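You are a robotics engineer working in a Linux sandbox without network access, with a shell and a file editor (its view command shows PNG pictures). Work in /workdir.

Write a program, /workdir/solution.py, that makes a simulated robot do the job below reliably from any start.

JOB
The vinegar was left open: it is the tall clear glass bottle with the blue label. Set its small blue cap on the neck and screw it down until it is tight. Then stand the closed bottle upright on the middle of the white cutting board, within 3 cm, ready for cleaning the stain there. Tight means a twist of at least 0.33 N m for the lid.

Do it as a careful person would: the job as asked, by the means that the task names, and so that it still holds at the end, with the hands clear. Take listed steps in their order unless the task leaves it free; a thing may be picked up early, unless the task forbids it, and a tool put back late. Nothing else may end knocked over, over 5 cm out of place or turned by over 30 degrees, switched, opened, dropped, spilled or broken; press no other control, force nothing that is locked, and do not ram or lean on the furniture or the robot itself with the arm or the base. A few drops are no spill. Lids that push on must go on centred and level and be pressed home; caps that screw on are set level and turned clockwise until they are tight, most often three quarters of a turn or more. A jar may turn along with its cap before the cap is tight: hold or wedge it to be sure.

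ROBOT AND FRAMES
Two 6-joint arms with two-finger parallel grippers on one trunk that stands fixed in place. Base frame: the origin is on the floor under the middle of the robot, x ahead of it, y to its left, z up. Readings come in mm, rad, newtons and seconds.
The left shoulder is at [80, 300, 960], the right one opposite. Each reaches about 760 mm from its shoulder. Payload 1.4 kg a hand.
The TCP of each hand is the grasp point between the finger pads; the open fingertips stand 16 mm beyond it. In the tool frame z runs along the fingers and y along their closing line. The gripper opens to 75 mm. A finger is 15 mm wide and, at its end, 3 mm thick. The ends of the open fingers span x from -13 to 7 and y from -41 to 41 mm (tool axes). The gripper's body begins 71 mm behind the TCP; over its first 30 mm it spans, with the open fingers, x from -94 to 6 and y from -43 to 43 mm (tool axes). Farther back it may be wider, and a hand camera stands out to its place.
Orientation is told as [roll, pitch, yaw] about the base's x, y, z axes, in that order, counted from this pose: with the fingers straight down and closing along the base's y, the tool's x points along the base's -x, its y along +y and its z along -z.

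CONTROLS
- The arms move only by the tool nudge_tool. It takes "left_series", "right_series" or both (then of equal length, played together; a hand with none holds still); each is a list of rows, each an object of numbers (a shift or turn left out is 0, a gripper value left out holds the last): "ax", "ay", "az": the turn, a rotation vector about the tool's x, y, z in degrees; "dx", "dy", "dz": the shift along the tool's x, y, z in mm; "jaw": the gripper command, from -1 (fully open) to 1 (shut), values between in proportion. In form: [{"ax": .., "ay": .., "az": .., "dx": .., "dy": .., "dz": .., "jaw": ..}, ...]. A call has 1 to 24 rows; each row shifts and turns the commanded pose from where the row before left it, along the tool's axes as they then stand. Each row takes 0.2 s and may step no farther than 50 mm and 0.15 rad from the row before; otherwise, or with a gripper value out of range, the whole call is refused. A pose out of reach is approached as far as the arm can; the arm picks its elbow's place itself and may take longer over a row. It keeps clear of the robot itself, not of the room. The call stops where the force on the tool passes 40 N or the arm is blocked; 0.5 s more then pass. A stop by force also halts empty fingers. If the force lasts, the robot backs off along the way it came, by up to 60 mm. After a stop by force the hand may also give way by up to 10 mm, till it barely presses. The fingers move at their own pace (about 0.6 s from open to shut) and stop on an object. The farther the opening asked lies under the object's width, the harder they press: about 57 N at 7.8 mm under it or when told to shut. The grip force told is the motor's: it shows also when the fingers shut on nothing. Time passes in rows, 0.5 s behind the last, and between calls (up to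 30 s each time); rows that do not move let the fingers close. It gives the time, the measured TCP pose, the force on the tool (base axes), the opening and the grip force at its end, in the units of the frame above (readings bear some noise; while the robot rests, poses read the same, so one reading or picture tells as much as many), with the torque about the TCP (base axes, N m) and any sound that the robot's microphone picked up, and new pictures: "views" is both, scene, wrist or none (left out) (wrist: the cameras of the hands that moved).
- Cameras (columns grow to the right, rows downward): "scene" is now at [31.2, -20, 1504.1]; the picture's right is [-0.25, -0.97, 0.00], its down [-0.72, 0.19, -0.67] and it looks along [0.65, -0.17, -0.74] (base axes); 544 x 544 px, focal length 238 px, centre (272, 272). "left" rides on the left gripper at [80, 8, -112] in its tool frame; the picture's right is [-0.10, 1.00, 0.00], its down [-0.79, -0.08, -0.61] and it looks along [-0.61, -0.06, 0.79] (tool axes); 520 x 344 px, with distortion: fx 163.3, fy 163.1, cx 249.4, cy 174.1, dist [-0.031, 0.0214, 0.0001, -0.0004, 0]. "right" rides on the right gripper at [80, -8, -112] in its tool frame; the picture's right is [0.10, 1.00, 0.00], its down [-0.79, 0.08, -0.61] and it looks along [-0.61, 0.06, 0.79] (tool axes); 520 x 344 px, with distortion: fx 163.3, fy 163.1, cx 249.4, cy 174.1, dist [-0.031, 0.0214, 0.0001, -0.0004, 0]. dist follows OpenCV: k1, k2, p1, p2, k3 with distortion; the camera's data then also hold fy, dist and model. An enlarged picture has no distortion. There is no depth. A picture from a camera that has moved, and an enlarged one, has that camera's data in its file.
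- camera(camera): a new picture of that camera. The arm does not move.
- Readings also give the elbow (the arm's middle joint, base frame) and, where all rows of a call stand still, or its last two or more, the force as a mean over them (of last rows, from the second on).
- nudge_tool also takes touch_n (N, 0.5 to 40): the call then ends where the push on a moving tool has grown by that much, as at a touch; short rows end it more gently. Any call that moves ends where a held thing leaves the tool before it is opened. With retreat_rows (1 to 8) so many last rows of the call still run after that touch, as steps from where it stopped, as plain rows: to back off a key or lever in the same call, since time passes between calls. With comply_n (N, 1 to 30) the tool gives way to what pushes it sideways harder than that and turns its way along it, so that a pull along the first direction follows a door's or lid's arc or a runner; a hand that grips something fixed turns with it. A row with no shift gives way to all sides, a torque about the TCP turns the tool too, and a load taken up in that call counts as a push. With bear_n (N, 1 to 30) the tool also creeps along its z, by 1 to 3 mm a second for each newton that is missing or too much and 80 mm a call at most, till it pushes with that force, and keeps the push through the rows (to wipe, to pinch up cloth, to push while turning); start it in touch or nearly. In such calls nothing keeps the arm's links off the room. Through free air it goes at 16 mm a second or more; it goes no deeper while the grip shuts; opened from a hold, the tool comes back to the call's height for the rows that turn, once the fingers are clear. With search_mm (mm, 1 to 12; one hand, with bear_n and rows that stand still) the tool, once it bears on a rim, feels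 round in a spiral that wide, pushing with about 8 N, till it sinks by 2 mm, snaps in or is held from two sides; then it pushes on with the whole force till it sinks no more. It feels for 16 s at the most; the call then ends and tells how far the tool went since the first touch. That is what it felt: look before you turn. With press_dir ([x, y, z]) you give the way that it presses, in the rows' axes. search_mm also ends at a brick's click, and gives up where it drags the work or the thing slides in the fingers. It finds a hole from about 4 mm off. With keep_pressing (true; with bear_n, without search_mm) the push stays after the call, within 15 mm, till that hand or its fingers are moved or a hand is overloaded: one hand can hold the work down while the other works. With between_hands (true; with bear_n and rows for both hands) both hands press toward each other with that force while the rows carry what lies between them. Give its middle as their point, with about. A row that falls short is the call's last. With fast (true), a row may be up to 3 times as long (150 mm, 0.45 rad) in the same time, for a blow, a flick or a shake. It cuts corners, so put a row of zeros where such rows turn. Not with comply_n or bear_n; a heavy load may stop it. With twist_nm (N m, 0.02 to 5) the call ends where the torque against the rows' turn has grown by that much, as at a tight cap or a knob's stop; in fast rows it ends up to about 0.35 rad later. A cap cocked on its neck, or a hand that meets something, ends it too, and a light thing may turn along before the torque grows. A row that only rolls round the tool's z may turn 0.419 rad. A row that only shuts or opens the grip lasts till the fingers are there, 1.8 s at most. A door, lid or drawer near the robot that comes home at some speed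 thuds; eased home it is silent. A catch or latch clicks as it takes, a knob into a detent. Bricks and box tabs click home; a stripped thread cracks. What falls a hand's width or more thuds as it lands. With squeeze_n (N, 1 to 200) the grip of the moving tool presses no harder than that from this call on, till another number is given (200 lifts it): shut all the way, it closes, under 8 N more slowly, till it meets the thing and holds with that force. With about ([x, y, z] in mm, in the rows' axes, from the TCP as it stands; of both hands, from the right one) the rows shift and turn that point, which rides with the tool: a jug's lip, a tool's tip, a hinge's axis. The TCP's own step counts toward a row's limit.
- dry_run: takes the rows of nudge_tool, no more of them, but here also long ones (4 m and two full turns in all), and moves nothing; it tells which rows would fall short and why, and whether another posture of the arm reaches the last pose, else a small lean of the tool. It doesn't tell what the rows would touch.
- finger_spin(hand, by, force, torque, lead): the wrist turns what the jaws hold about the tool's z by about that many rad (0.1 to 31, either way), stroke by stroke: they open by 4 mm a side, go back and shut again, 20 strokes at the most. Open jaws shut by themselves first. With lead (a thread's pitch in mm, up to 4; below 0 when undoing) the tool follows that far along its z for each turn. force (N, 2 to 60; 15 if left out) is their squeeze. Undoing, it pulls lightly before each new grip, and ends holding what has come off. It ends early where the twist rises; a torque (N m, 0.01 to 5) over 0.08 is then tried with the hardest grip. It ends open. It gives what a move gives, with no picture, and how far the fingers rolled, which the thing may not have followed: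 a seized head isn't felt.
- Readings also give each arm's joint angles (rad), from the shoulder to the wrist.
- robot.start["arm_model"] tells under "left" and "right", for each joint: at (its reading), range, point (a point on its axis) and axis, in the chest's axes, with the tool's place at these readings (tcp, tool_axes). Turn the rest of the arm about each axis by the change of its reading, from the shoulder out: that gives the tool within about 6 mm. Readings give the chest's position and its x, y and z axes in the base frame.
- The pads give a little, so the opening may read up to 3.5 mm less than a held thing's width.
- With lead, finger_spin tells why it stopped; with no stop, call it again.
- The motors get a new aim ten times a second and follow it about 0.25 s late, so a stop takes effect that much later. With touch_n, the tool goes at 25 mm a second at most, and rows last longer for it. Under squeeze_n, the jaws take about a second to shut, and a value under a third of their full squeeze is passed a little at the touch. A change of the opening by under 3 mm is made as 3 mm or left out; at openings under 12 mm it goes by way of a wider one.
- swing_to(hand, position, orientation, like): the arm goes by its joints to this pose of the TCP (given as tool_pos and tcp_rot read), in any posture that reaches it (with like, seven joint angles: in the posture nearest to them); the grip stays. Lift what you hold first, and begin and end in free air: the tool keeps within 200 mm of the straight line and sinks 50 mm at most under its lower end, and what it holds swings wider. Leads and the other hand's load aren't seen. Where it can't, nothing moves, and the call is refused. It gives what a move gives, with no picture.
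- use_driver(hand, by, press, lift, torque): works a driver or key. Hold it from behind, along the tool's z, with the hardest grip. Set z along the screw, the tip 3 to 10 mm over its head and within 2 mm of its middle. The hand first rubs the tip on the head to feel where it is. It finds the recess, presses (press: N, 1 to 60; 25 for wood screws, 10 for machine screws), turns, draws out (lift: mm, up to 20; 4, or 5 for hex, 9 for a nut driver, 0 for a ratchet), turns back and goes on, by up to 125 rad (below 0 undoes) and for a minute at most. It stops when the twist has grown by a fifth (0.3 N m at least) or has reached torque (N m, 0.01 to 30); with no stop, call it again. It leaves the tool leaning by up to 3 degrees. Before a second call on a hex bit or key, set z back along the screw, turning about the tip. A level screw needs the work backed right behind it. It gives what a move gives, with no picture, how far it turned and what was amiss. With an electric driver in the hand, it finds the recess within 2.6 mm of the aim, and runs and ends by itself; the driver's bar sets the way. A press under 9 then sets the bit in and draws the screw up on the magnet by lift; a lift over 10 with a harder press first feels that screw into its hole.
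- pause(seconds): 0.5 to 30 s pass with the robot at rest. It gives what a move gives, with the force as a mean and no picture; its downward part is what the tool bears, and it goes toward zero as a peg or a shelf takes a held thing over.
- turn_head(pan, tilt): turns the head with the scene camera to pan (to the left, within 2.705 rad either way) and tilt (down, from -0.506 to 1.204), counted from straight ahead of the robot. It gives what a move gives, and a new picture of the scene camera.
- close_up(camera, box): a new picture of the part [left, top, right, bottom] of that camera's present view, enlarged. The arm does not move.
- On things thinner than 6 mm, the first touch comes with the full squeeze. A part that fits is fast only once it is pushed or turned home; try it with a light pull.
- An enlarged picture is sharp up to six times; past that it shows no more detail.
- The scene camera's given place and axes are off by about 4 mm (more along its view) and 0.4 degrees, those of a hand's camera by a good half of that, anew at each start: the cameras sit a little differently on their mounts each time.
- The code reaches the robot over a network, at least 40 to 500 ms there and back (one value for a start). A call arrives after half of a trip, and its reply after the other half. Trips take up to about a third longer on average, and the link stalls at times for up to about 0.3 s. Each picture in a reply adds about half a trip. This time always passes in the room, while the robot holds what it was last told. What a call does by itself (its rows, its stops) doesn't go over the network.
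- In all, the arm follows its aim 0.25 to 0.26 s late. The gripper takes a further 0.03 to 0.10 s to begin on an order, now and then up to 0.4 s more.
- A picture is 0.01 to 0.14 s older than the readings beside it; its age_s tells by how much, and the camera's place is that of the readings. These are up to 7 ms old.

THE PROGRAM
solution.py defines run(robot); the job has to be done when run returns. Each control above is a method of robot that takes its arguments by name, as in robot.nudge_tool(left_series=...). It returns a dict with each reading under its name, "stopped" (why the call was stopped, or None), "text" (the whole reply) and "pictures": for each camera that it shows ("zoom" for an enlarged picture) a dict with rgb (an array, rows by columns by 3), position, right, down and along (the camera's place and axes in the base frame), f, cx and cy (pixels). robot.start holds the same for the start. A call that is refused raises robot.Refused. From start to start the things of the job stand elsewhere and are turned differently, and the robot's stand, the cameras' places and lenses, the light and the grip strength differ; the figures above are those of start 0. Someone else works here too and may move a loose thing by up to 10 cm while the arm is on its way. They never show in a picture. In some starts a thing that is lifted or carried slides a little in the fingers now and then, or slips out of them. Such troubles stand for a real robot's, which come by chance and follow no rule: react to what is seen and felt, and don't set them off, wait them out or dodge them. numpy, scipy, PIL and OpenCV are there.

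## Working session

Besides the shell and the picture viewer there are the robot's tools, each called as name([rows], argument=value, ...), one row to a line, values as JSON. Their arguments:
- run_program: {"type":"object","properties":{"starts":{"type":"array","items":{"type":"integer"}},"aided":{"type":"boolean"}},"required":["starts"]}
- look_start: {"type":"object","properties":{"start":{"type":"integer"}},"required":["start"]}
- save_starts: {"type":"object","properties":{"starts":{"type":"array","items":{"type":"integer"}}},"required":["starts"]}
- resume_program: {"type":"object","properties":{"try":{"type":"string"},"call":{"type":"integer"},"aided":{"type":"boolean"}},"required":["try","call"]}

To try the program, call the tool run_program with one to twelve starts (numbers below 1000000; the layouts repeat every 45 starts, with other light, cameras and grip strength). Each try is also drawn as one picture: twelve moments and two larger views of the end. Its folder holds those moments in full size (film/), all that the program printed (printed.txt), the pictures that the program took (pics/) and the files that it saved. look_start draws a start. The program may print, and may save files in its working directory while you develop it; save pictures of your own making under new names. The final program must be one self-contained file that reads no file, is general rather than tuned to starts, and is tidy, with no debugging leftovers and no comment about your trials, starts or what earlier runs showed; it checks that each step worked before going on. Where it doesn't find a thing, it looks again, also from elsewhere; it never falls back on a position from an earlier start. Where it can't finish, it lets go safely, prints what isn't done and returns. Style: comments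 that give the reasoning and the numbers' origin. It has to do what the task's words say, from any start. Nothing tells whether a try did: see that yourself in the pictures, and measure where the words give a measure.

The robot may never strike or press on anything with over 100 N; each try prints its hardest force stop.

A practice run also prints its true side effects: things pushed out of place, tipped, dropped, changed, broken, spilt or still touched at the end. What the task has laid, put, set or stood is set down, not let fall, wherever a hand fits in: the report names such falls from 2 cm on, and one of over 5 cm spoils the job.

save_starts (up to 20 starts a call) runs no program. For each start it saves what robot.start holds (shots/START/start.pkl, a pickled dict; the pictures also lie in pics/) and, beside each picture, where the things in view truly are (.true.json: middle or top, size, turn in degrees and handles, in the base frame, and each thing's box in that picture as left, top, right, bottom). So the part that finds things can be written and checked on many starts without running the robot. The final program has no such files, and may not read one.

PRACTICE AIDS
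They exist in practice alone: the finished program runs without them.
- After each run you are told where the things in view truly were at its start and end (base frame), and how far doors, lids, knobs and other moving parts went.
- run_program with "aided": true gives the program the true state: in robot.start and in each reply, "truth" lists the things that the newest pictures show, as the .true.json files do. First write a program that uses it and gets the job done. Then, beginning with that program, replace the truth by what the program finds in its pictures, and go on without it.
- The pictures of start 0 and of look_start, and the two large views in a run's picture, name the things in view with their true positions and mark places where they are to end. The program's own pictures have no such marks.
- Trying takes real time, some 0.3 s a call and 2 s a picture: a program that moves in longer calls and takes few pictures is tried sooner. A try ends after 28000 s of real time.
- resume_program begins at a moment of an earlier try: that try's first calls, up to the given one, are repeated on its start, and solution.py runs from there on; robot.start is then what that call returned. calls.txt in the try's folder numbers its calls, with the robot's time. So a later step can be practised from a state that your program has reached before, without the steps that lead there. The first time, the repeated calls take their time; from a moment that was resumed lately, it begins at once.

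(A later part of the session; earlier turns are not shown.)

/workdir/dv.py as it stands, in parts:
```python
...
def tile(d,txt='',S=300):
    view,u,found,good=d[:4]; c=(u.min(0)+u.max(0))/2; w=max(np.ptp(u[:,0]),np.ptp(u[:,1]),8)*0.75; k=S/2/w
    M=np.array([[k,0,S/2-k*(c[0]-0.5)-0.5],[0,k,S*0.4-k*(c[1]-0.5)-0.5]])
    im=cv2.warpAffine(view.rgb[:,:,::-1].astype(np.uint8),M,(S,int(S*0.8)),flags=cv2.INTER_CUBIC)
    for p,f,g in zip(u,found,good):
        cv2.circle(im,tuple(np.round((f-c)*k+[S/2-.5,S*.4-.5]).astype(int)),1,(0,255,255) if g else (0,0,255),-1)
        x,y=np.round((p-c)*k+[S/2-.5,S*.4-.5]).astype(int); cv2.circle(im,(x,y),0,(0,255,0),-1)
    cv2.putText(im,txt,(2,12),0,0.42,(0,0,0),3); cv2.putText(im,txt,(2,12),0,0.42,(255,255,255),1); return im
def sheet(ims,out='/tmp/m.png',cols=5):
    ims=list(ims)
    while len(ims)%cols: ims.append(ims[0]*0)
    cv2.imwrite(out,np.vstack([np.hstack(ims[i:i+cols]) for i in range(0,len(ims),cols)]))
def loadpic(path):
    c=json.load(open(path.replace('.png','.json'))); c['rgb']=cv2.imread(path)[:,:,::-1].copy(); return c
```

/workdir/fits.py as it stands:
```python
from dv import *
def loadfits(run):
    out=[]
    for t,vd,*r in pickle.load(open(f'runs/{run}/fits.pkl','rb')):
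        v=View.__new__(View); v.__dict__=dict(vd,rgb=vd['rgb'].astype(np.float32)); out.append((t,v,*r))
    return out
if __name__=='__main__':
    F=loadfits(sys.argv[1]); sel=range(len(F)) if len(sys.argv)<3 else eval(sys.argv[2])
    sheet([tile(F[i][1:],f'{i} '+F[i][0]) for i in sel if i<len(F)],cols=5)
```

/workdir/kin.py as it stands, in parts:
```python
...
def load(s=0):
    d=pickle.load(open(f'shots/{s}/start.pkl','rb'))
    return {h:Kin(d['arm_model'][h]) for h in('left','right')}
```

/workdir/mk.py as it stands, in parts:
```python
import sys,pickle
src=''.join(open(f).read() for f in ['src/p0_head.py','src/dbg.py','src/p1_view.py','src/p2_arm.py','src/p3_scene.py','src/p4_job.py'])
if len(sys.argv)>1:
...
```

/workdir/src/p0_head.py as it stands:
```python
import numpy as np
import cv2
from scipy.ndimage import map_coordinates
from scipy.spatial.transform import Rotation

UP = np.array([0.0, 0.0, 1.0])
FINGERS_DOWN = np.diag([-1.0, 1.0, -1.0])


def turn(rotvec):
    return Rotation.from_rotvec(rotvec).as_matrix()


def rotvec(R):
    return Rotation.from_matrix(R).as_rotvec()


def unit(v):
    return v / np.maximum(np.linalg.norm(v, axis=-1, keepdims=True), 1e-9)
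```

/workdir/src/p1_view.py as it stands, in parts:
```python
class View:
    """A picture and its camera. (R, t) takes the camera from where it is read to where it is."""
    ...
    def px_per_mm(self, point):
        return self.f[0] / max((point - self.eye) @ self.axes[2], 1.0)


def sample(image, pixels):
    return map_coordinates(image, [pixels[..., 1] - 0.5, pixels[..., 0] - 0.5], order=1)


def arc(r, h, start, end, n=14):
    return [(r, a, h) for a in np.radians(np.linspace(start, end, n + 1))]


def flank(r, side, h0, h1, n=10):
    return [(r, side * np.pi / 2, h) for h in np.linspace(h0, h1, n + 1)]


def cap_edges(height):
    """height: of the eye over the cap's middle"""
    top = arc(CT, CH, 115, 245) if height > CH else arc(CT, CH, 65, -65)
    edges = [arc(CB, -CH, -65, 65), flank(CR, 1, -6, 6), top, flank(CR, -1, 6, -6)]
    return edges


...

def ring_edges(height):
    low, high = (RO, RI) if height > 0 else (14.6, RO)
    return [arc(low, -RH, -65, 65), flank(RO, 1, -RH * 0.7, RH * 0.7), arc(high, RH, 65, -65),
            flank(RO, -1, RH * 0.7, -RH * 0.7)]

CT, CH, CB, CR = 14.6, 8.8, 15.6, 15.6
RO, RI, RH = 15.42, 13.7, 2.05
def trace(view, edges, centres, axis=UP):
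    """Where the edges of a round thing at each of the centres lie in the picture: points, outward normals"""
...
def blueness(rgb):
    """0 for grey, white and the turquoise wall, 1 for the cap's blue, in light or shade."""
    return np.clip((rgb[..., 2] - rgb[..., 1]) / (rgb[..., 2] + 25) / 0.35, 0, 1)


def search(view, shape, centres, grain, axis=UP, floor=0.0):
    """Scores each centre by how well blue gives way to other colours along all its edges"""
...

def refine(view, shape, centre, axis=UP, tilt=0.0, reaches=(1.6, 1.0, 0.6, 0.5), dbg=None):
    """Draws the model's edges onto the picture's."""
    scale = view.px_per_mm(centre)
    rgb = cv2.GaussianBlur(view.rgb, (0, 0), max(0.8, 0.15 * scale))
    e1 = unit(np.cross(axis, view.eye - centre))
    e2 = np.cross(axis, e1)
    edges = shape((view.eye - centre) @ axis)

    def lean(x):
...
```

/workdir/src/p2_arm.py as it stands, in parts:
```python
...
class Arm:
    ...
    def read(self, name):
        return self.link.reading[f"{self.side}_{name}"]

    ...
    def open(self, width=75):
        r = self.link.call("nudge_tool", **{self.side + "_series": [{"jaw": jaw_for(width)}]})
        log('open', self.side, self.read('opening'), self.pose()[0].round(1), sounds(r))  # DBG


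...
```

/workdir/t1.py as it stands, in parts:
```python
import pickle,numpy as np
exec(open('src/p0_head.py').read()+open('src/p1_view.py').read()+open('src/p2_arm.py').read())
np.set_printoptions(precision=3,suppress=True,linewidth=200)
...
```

```bash
cd /workdir; cp -r src src_v29; cat > /tmp/ed.py <<'E'
import re
def sub(f,a,b,n=1):
    s=open(f).read(); assert s.count(a)>=1,(f,a); assert n==0 or s.count(a)==n,(f,a,s.count(a)); open(f,'w').write(s.replace(a,b))
def between(f,a,b,new):
    s=open(f).read(); i=s.index(a); j=s.index(b,i) if b else len(s); open(f,'w').write(s[:i]+new+s[j:])
V,A,S,J='src/p1_view.py','src/p2_arm.py','src/p3_scene.py','src/p4_job.py'
E
cat > /tmp/e1.py <<'E'
exec(open('/tmp/ed.py').read())
between(V,'def cap_edges','def ring_edges','''def cap_top(height):
    """height: of the eye over the cap's middle"""
    return arc(CT, CH, 115, 245) if height > CH else arc(CT, CH, 65, -65)


def screwed_cap_edges(height):
    return [flank(CR, 1, -6, 6), cap_top(height), flank(CR, -1, 6, -6)]


def cap_edges(height):
    return [arc(CB, -CH, -65, 65)] + screwed_cap_edges(height)


def held_cap_edges(height):
    return [arc(CB, -CH, -70, 70) if height > -CH else arc(CB, -CH, -110, -250), cap_top(height)]


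def seated_cap_edges(height):
    return [arc(CB, -CH, -70, 70), cap_top(height)]


''')
between(V,'def refine',None,'''def refine(view, shape, centre, axis, shifts, turns, dbg=None):
    """Draws the model's edges onto the picture's."""
    scale = view.px_per_mm(centre)
    rgb = cv2.GaussianBlur(view.rgb, (0, 0), max(0.8, 0.15 * scale))
    edges = shape((view.eye - centre) @ axis)
    ways = block_diag(shifts, turns)

    def placed(x):
        return centre + (x @ ways)[:3], turn((x @ ways)[3:]) @ axis

    def model(x):
        u, n = trace(view, edges, *placed(x))
        return np.concatenate(u, 1)[0], np.concatenate(n, 1)[0]

    x, eye = np.zeros(len(ways)), np.eye(len(ways))
    for reach in (1.6, 1.0, 0.6, 0.5):
        u, n = model(x)
        offs = np.arange(-reach * scale - 1.5, reach * scale + 1.6, 0.25)
        line = u[:, None] + n[:, None] * offs[:, None]
        colour = np.stack([sample(rgb[..., i], line) for i in range(3)], -1)
        drop = colour[:, :-4] - colour[:, 4:]
        inner = blueness(colour[:, :-4])
        bluer = np.maximum(drop[..., 2] - drop[..., 1], 0)
        strength = (bluer + 0.25 * np.linalg.norm(drop, axis=-1) * (inner > 0.3)) * np.exp(-0.5 * (offs[2:-2] / (reach * scale + 1)) ** 2)
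        best = strength.argmax(1)
        seen = (best > 0) & (best < strength.shape[1] - 1) & (strength.max(1) > 1.5)
        found = u + n * offs[2:-2][best][:, None]
        for _ in range(4):
            u = model(x)[0]
            miss = ((found - u) * n).sum(1) / scale
            J = np.stack([((model(x + d)[0] - u) * n).sum(1) / scale / 0.001 for d in 0.001 * eye], 1)
            w = seen / (1 + (miss / (0.25 * reach + 0.3 / scale)) ** 2) ** 2
            x = x + np.linalg.solve((J.T * w) @ J + 0.05 * eye, (J.T * w) @ miss - 0.05 * x)
    good = seen & (np.abs(miss) < 0.3 + 0.5 / scale)
    parts = [g.mean() for g in np.split(good, np.cumsum([len(e) - 1 for e in edges])[:-1])]
    if dbg is not None:
        dbg.append((view, u, found, good, miss, [len(e) - 1 for e in edges]))
    return *placed(x), np.array(parts)
''')
sub('src/p0_head.py','from scipy.ndimage','from scipy.linalg import block_diag\nfrom scipy.ndimage')
E
python3 /tmp/e1.py
cat > /tmp/a.py <<'E'
import sys; sys.path.insert(0,'.')
from fits import *
MIR={'1':-1.65,'7':0.35,'8':-0.95,'9':-1.25,'5':0.3,'24':1.25,'34':-0.65}
CAM={('7',9):1.08,('7',11):1.33,('9',9):0.38,('5',13):1.77,('24',11):0.84,('34',9):0.31}
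ims=[]
r=np.array([-0.0995,0.995,0]); a=unit(np.array([-0.61,-0.061,0.79])); C=np.array([r,np.cross(a,r),a])
for run in ['1','7','8','9','5','34','24']:
    F=loadfits('029_start'+run)
    k=[i for i,f in enumerate(F) if f[7]=='cap_edges' and f[-1]>0]
    for n,i in enumerate(k[:3 if run=='7' else 2]):
        v=F[i][1]
        import glob
        wide=[loadpic(f) for f in sorted(glob.glob(f'runs/029_start{run}/pics/*_left.png'))]
        zoom=[(f,json.load(open(f))) for f in sorted(glob.glob(f'runs/029_start{run}/pics/*_zoom.json'))]
        f,z=min(zoom,key=lambda fz:np.abs(cv2.imread(fz[0][:-4]+'png')[:,:,::-1].astype(float)-v.rgb).mean() if cv2.imread(fz[0][:-4]+'png').shape==v.rgb.shape else 1e9)
        w=min(wide,key=lambda w:np.linalg.norm(np.array(w['position'])-z['position']))
        W=np.array([w['right'],w['down'],w['along']]); Z=np.array([z['right'],z['down'],z['along']])
        ax=Z@W.T@C
        view=View(dict(z,rgb=v.rgb,position=[80,8-MIR[run],-112],right=ax[0],down=ax[1],along=ax[2]))
        shape=held_cap_edges if n!=1 else seated_cap_edges
        up=np.array([-np.sin(np.radians(65)),0,-np.cos(np.radians(65))])
        g=np.stack(np.meshgrid(np.arange(-8,8.1,0.8)+3,0,np.arange(-8,8.1,0.8)+5),-1).reshape(-1,3)
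        best=max(((s.max(),g[s.argmax()],A) for A in [turn([0,t,0])@up for t in np.radians(np.arange(-12,13,3))] for s in [search(view,shape,g,0.8,A,0.15)]),key=lambda b:b[0])
        D=[]
        c,A,parts=refine(view,shape,best[1],best[2],np.array([[3.,0,0],[0,0,3]]),np.array([[0,0.09,0]]),dbg=D)
        print(run,i,'%.2f'%best[0],best[1],'%.0f'%np.degrees(np.cross(up,best[2])[1]),c,'%.1f'%np.degrees(np.cross(up,A)[1]),parts)
        ims.append(tile(D[0],f'{run} {i}',S=400))
sheet(ims,cols=4)
E
python3 /tmp/a.py; grep -h -E "held|TRUE (above|seated|picked)" runs/029_start{7,9,5,34,24}/log.txt | cut -c1-150
```

```text
1 5 0.72 [1.4 0.  9. ] 0 [2.37 0.   7.59] 0.1 [0.93 1.  ]
7 7 0.71 [1.4 0.  5.8] 0 [1.2  0.   6.05] -0.1 [0.93 0.86]
7 9 0.77 [2.2 0.  5. ] 0 [2.49 0.   4.17] -0.6 [1.   0.86]
7 11 0.72 [-0.2  0.   8.2] 0 [0.07 0.   7.61] 0.7 [0.93 0.93]
8 9 0.76 [ 4.6  0.  12.2] 0 [ 5.31  0.   11.08] 1.0 [1. 1.]
9 7 0.69 [-0.2  0.   9.8] 0 [0.58 0.   8.59] 0.8 [1. 1.]
9 9 0.72 [2.2 0.  6.6] -3 [3.36 0.   5.14] -1.3 [1. 1.]
5 11 0.75 [2.2 0.  7.4] 0 [2.22 0.   7.14] 0.2 [1. 1.]
5 13 0.79 [4.6 0.  4.2] 0 [4.65 0.   4.31] 0.2 [1.   0.93]
34 7 0.72 [1.4 0.  8.2] 0 [1.36 0.   8.1 ] 0.7 [1. 1.]
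34 9 0.75 [3.8 0.  5. ] 0 [4.86 0.   4.05] 1.7 [0.79 0.93]
24 9 0.75 [ 2.2  0.  10.6] 0 [ 2.41  0.   10.28] 0.7 [0.93 1.  ]
24 11 0.77 [3.8 0.  8.2] 0 [4.66 0.   7.03] 1.4 [1. 1.]
   TRUE picked ('con', [589.0, 85.0, 967.0], 127.0, 1) ('lid', [615.0, 182.0, 887.0], -90.0, 0) ('pla', [640.0, -180.0, 855.0], -90.0, 0)
  held [1.13 0.   5.28] cam [ 0.   -1.08  0.  ]
   TRUE above ('con', [589.0, 85.0, 967.0], 128.0, 1) ('lid', [581.0, 85.0, 1098.0], -88.0, 7) ('pla', [640.0, -180.0, 855.0], -90.0, 0)
  held [1.34 0.   4.96] cam [ 0.   -1.33  0.  ]
   TRUE seated ('con', [590.0, 83.0, 967.0], 127.0, 0) ('lid', [588.0, 82.0, 1092.0], -88.0, 1) ('pla', [640.0, -180.0, 855.0], -90.0, 0)
   TRUE picked ('con', [600.0, 73.0, 966.0], -94.0, 0) ('lid', [616.0, 181.0, 890.0], -90.0, 0) ('pla', [657.0, -203.0, 855.0], 99.0, 0)
  held [1.12 0.   5.36] cam [ 0.   -0.38  0.  ]
   TRUE above ('con', [600.0, 73.0, 966.0], -94.0, 0) ('lid', [593.0, 72.0, 1097.0], -93.0, 5) ('pla', [657.0, -203.0, 855.0], 99.0, 0)
  held [1.78 0.   5.08] cam [ 0.   -1.13  0.  ]
   TRUE seated ('con', [600.0, 72.0, 967.0], -94.0, 0) ('lid', [600.0, 72.0, 1081.0], -92.0, 1) ('pla', [657.0, -203.0, 855.0], 99.0, 0)
   TRUE picked ('con', [666.0, 70.0, 966.0], -1.0, 0) ('lid', [665.0, 182.0, 887.0], -90.0, 1) ('pla', [682.0, -170.0, 855.0], -96.0, 0)
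stopped (left hand): the held thing left the tool; the commanded pose is now the measured one
SETBACK the left hand was stopped: stopped (left hand): the held thing left the tool; the commanded pose is now the measured one
stopped (left hand): the held thing left the tool; the commanded pose is now the measured one
SETBACK the left hand was stopped: stopped (left hand): the held thing left the tool; the commanded pose is now the measured one
   TRUE picked ('con', [620.0, 79.0, 967.0], -3.0, 1) ('lid', [641.0, 269.0, 889.0], -73.0, 0) ('pla', [682.0, -170.0, 855.0], -96.0, 0)
  held [1.56 0.   4.69] cam [ 0.   -1.77  0.  ]
   TRUE above ('con', [620.0, 79.0, 967.0], -3.0, 1) ('lid', [616.0, 80.0, 1098.0], -82.0, 6) ('pla', [682.0, -170.0, 855.0], -96.0, 0)
  held [2.37 0.   5.36] cam [ 0.   -1.11  0.  ]
   TRUE seated ('con', [620.0, 79.0, 967.0], -3.0, 1) ('lid', [621.0, 78.0, 1081.0], -81.0, 1) ('pla', [682.0, -170.0, 855.0], -96.0, 0)
   TRUE picked ('con', [569.0, 87.0, 966.0], 13.0, 0) ('lid', [565.0, 181.0, 889.0], -90.0, 0) ('pla', [574.0, -240.0, 855.0], -118.0, 0)
  held [2.72 0.   5.56] cam [ 0.   -0.31  0.  ]
   TRUE above ('con', [568.0, 87.0, 966.0], 13.0, 0) ('lid', [563.0, 88.0, 1097.0], -98.0, 7) ('pla', [574.0, -240.0, 855.0], -118.0, 0)
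  held [2.56 0.   5.76] cam [ 0.   -0.28  0.  ]
   TRUE seated ('con', [569.0, 87.0, 967.0], 13.0, 0) ('lid', [569.0, 86.0, 1081.0], -98.0, 0) ('pla', [574.0, -240.0, 855.0], -118.0, 0)
   TRUE picked ('con', [749.0, 60.0, 966.0], 68.0, 0) ('lid', [667.0, 133.0, 888.0], -90.0, 0) ('pla', [709.0, -296.0, 855.0], -94.0, 0)
   TRUE picked ('con', [620.0, 88.0, 967.0], 65.0, 0) ('lid', [641.0, 274.0, 886.0], -83.0, 1) ('pla', [709.0, -296.0, 855.0], -94.0, 0)
  held [4.97 0.   5.85] cam [ 0.   -0.84  0.  ]
   TRUE above ('con', [620.0, 88.0, 967.0], 65.0, 0) ('lid', [616.0, 89.0, 1101.0], -92.0, 9) ('pla', [709.0, -296.0, 855.0], -94.0, 0)
  held [4.14 0.   6.66] cam [ 0.   -0.71  0.  ]
   TRUE seated ('con', [620.0, 88.0, 967.0], 65.0, 0) ('lid', [620.0, 88.0, 1081.0], -92.0, 0) ('pla', [709.0, -296.0, 855.0], -94.0, 0)
```

View /tmp/m.png

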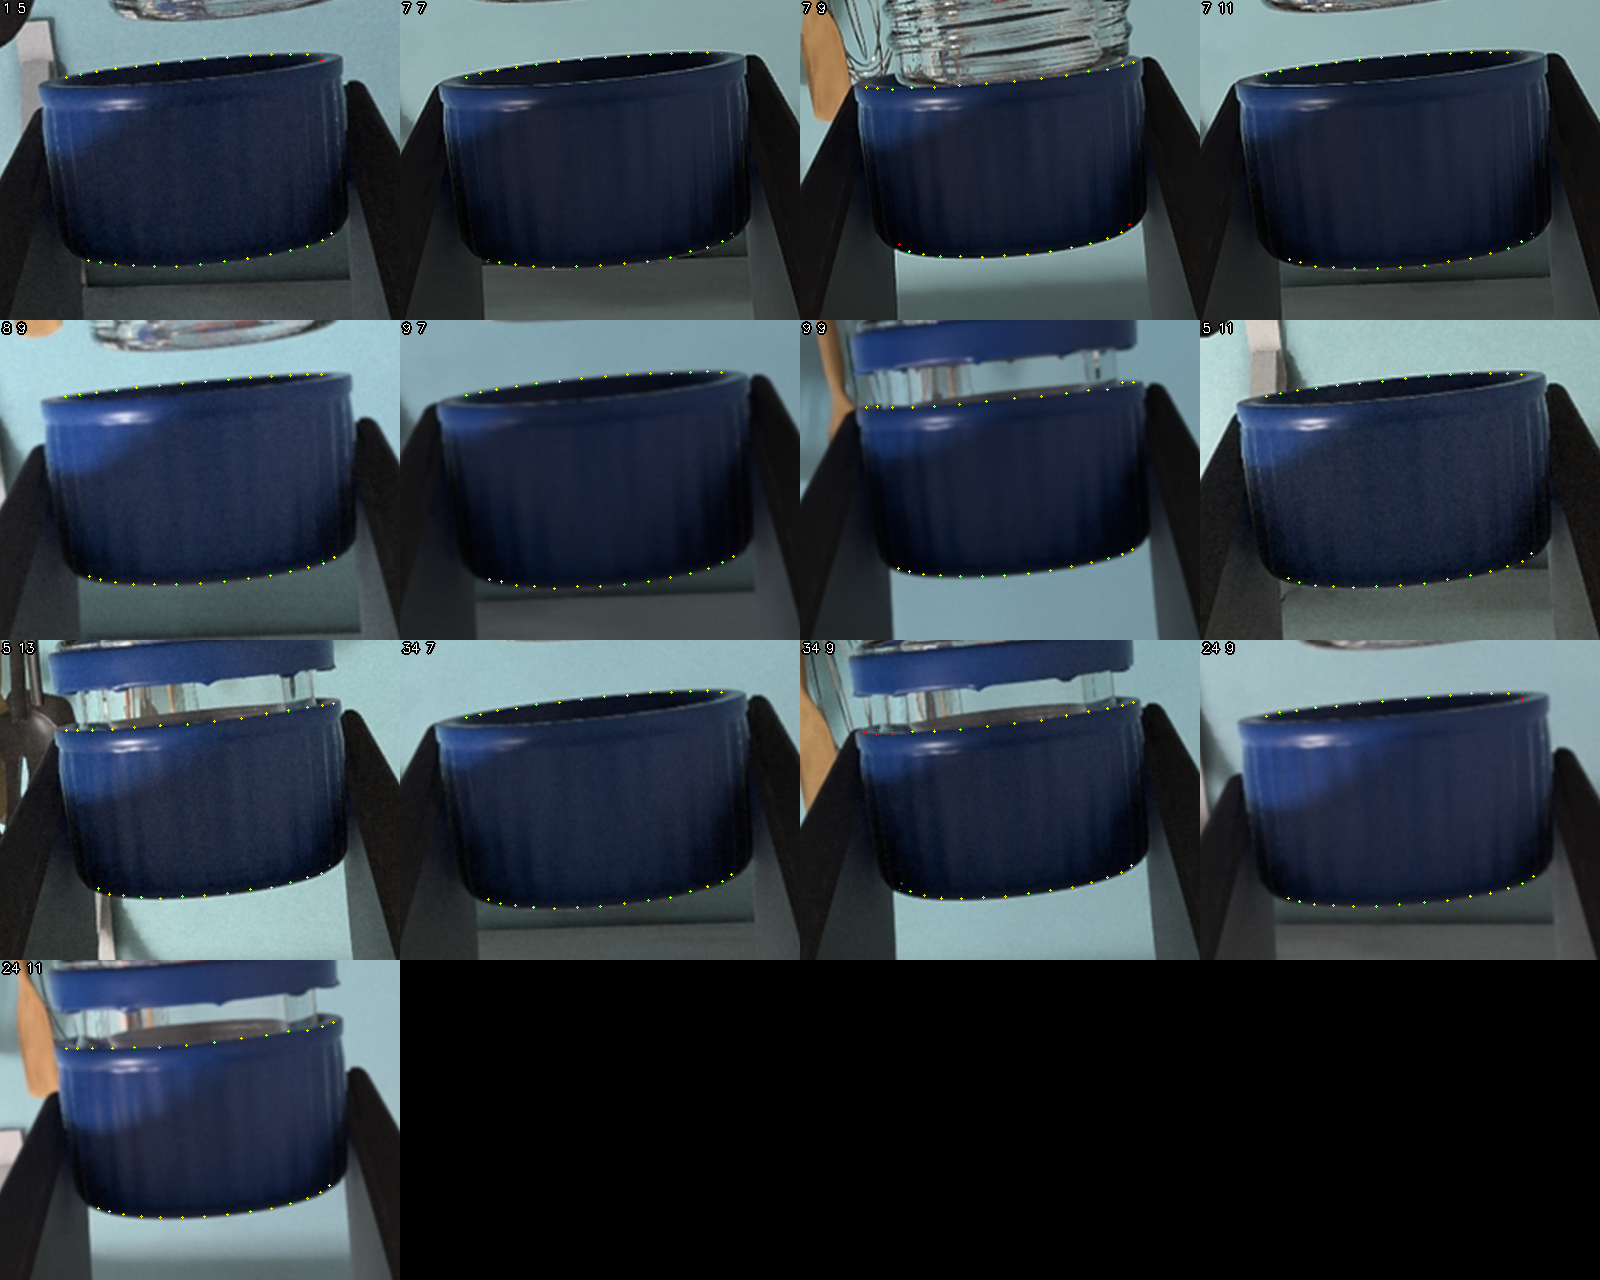

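```bash
cd /workdir; cat > /tmp/e1.py <<'E'
exec(open('/tmp/ed.py').read())
between(V,'def held_cap_edges','def ring_edges','''def seated_cap_edges(height):
    return [arc(CB, -CH, -65, 65), flank(LIP, 1, -8.3, -6.9, 6), cap_top(height), flank(LIP, -1, -6.9, -8.3, 6)]


def held_cap_edges(height):
    rim = arc(CB, -CH, -65, 65) if height > -CH else arc(CB, -CH, -115, -245)
    return [rim] + seated_cap_edges(height)[1:]


''')
sub(V,'CT, CH, CB, CR =','LIP = 15.8\nCT, CH, CB, CR =')
E
python3 /tmp/e1.py; python3 /tmp/a.py
```

```text
1 5 0.68 [2.2 0.  7.4] 0 [4.3 0.  4.7] -1.2 [1.   1.   0.93 0.  ]
7 7 0.69 [0.6 0.  6.6] 0 [0.9  0.   6.49] 0.1 [1.   0.5  0.93 1.  ]
7 9 0.72 [1.4 0.  5. ] -3 [2.51 0.   4.19] -0.4 [0.93 0.83 0.86 0.67]
7 11 0.70 [0.6 0.  6.6] 0 [-0.12  0.    7.9 ] 0.9 [1.   0.   0.93 1.  ]
8 9 0.74 [ 5.4  0.  10.6] 0 [6.41 0.   9.27] 0.3 [1.   1.   0.93 0.17]
9 7 0.66 [2.2 0.  5.8] 0 [3.69 0.   3.96] -1.3 [1.   1.   0.86 0.67]
9 9 0.69 [1.4 0.  6.6] -6 [3.85 0.   4.51] -1.1 [0.93 1.   0.93 1.  ]
5 11 0.71 [3.  0.  5.8] 0 [5.09 0.   2.85] -1.7 [1.   1.   0.93 0.  ]
5 13 0.74 [3.8 0.  4.2] -3 [4.74 0.   4.16] 0.2 [1.   1.   0.93 0.17]
34 7 0.70 [2.2 0.  6.6] 0 [1.96 0.   7.21] 0.3 [1.   0.17 0.93 1.  ]
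34 9 0.68 [2.2 0.  5. ] -6 [5.11 0.   3.61] 1.5 [0.79 1.   0.93 0.17]
24 9 0.74 [3. 0. 9.] 0 [4.66 0.   6.84] -0.7 [1. 1. 1. 1.]
24 11 0.75 [4.6 0.  6.6] 0 [5.36 0.   6.38] 2.4 [1.   1.   1.   0.83]
```

View /tmp/m.png

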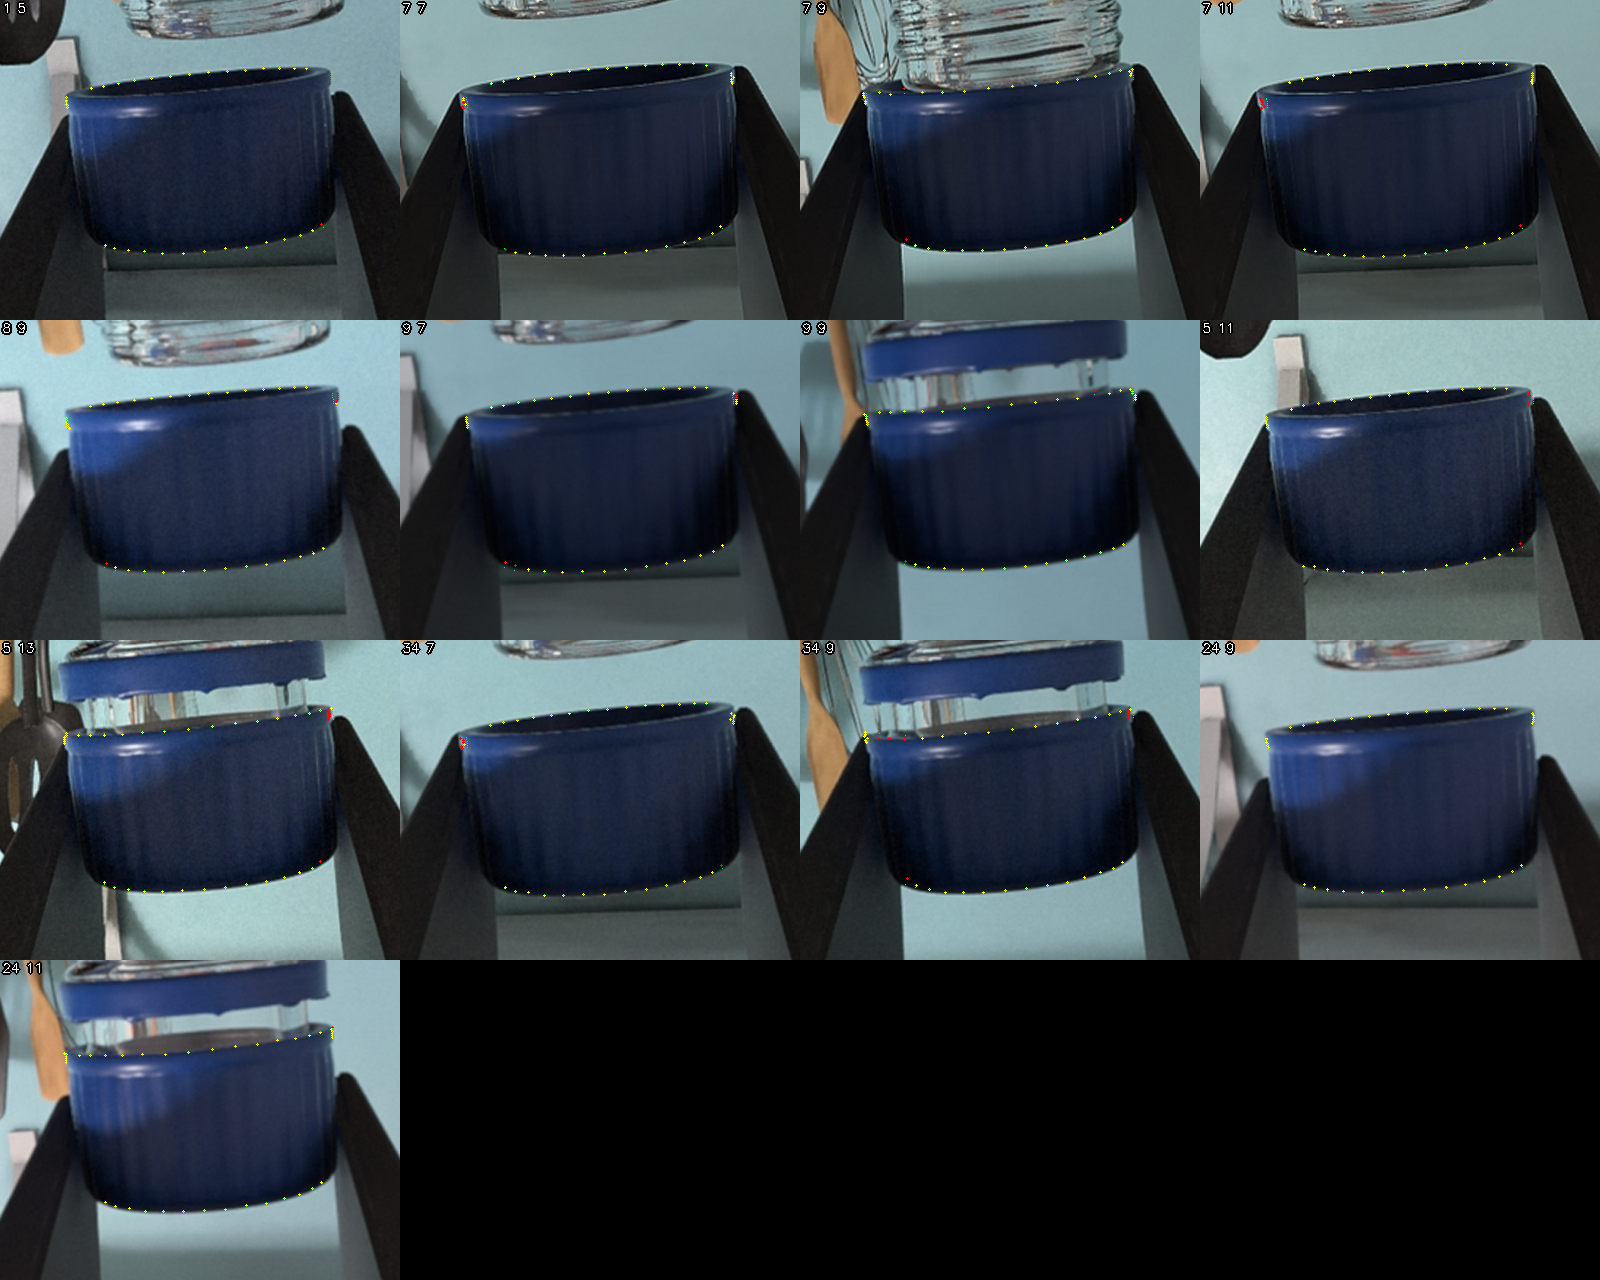

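```bash
cd /workdir; sed -i 's/np.array(\[\[3.,0,0\],\[0,0,3\]\])/np.diag([3,0.5,3])/' /tmp/a.py; python3 /tmp/a.py
```

```text
1 5 0.68 [2.2 0.  7.4] 0 [ 3.14 -0.36  6.44] -0.5 [1. 1. 1. 1.]
7 7 0.69 [0.6 0.  6.6] 0 [ 2.3  -0.34  4.4 ] -0.8 [1.   1.   0.93 1.  ]
7 9 0.72 [1.4 0.  5. ] -3 [ 2.31 -0.36  4.15] -1.2 [1.   1.   0.86 1.  ]
7 11 0.70 [0.6 0.  6.6] 0 [ 2.46 -0.32  4.1 ] -0.9 [1.   1.   0.93 1.  ]
8 9 0.74 [ 5.4  0.  10.6] 0 [7.62 0.42 7.33] -0.5 [1.   1.   0.93 1.  ]
9 7 0.66 [2.2 0.  5.8] 0 [4.42 0.23 2.89] -1.8 [1.   1.   0.79 1.  ]
9 9 0.69 [1.4 0.  6.6] -6 [ 3.61 -0.08  4.72] -1.5 [0.93 1.   0.93 1.  ]
5 11 0.71 [3.  0.  5.8] 0 [ 3.97 -0.36  4.51] -0.9 [1.   1.   0.93 1.  ]
5 13 0.74 [3.8 0.  4.2] -3 [ 4.3  -0.44  4.48] -0.7 [1.   1.   0.93 1.  ]
34 7 0.70 [2.2 0.  6.6] 0 [ 4.29 -0.21  3.77] -1.1 [0.93 1.   0.86 1.  ]
34 9 0.68 [2.2 0.  5. ] -6 [ 4.47 -0.41  4.09] 0.3 [0.79 1.   0.86 1.  ]
24 9 0.74 [3. 0. 9.] 0 [4.67 0.   6.83] -0.7 [1. 1. 1. 1.]
24 11 0.75 [4.6 0.  6.6] 0 [ 5.13 -0.13  6.5 ] 1.9 [1. 1. 1. 1.]
```

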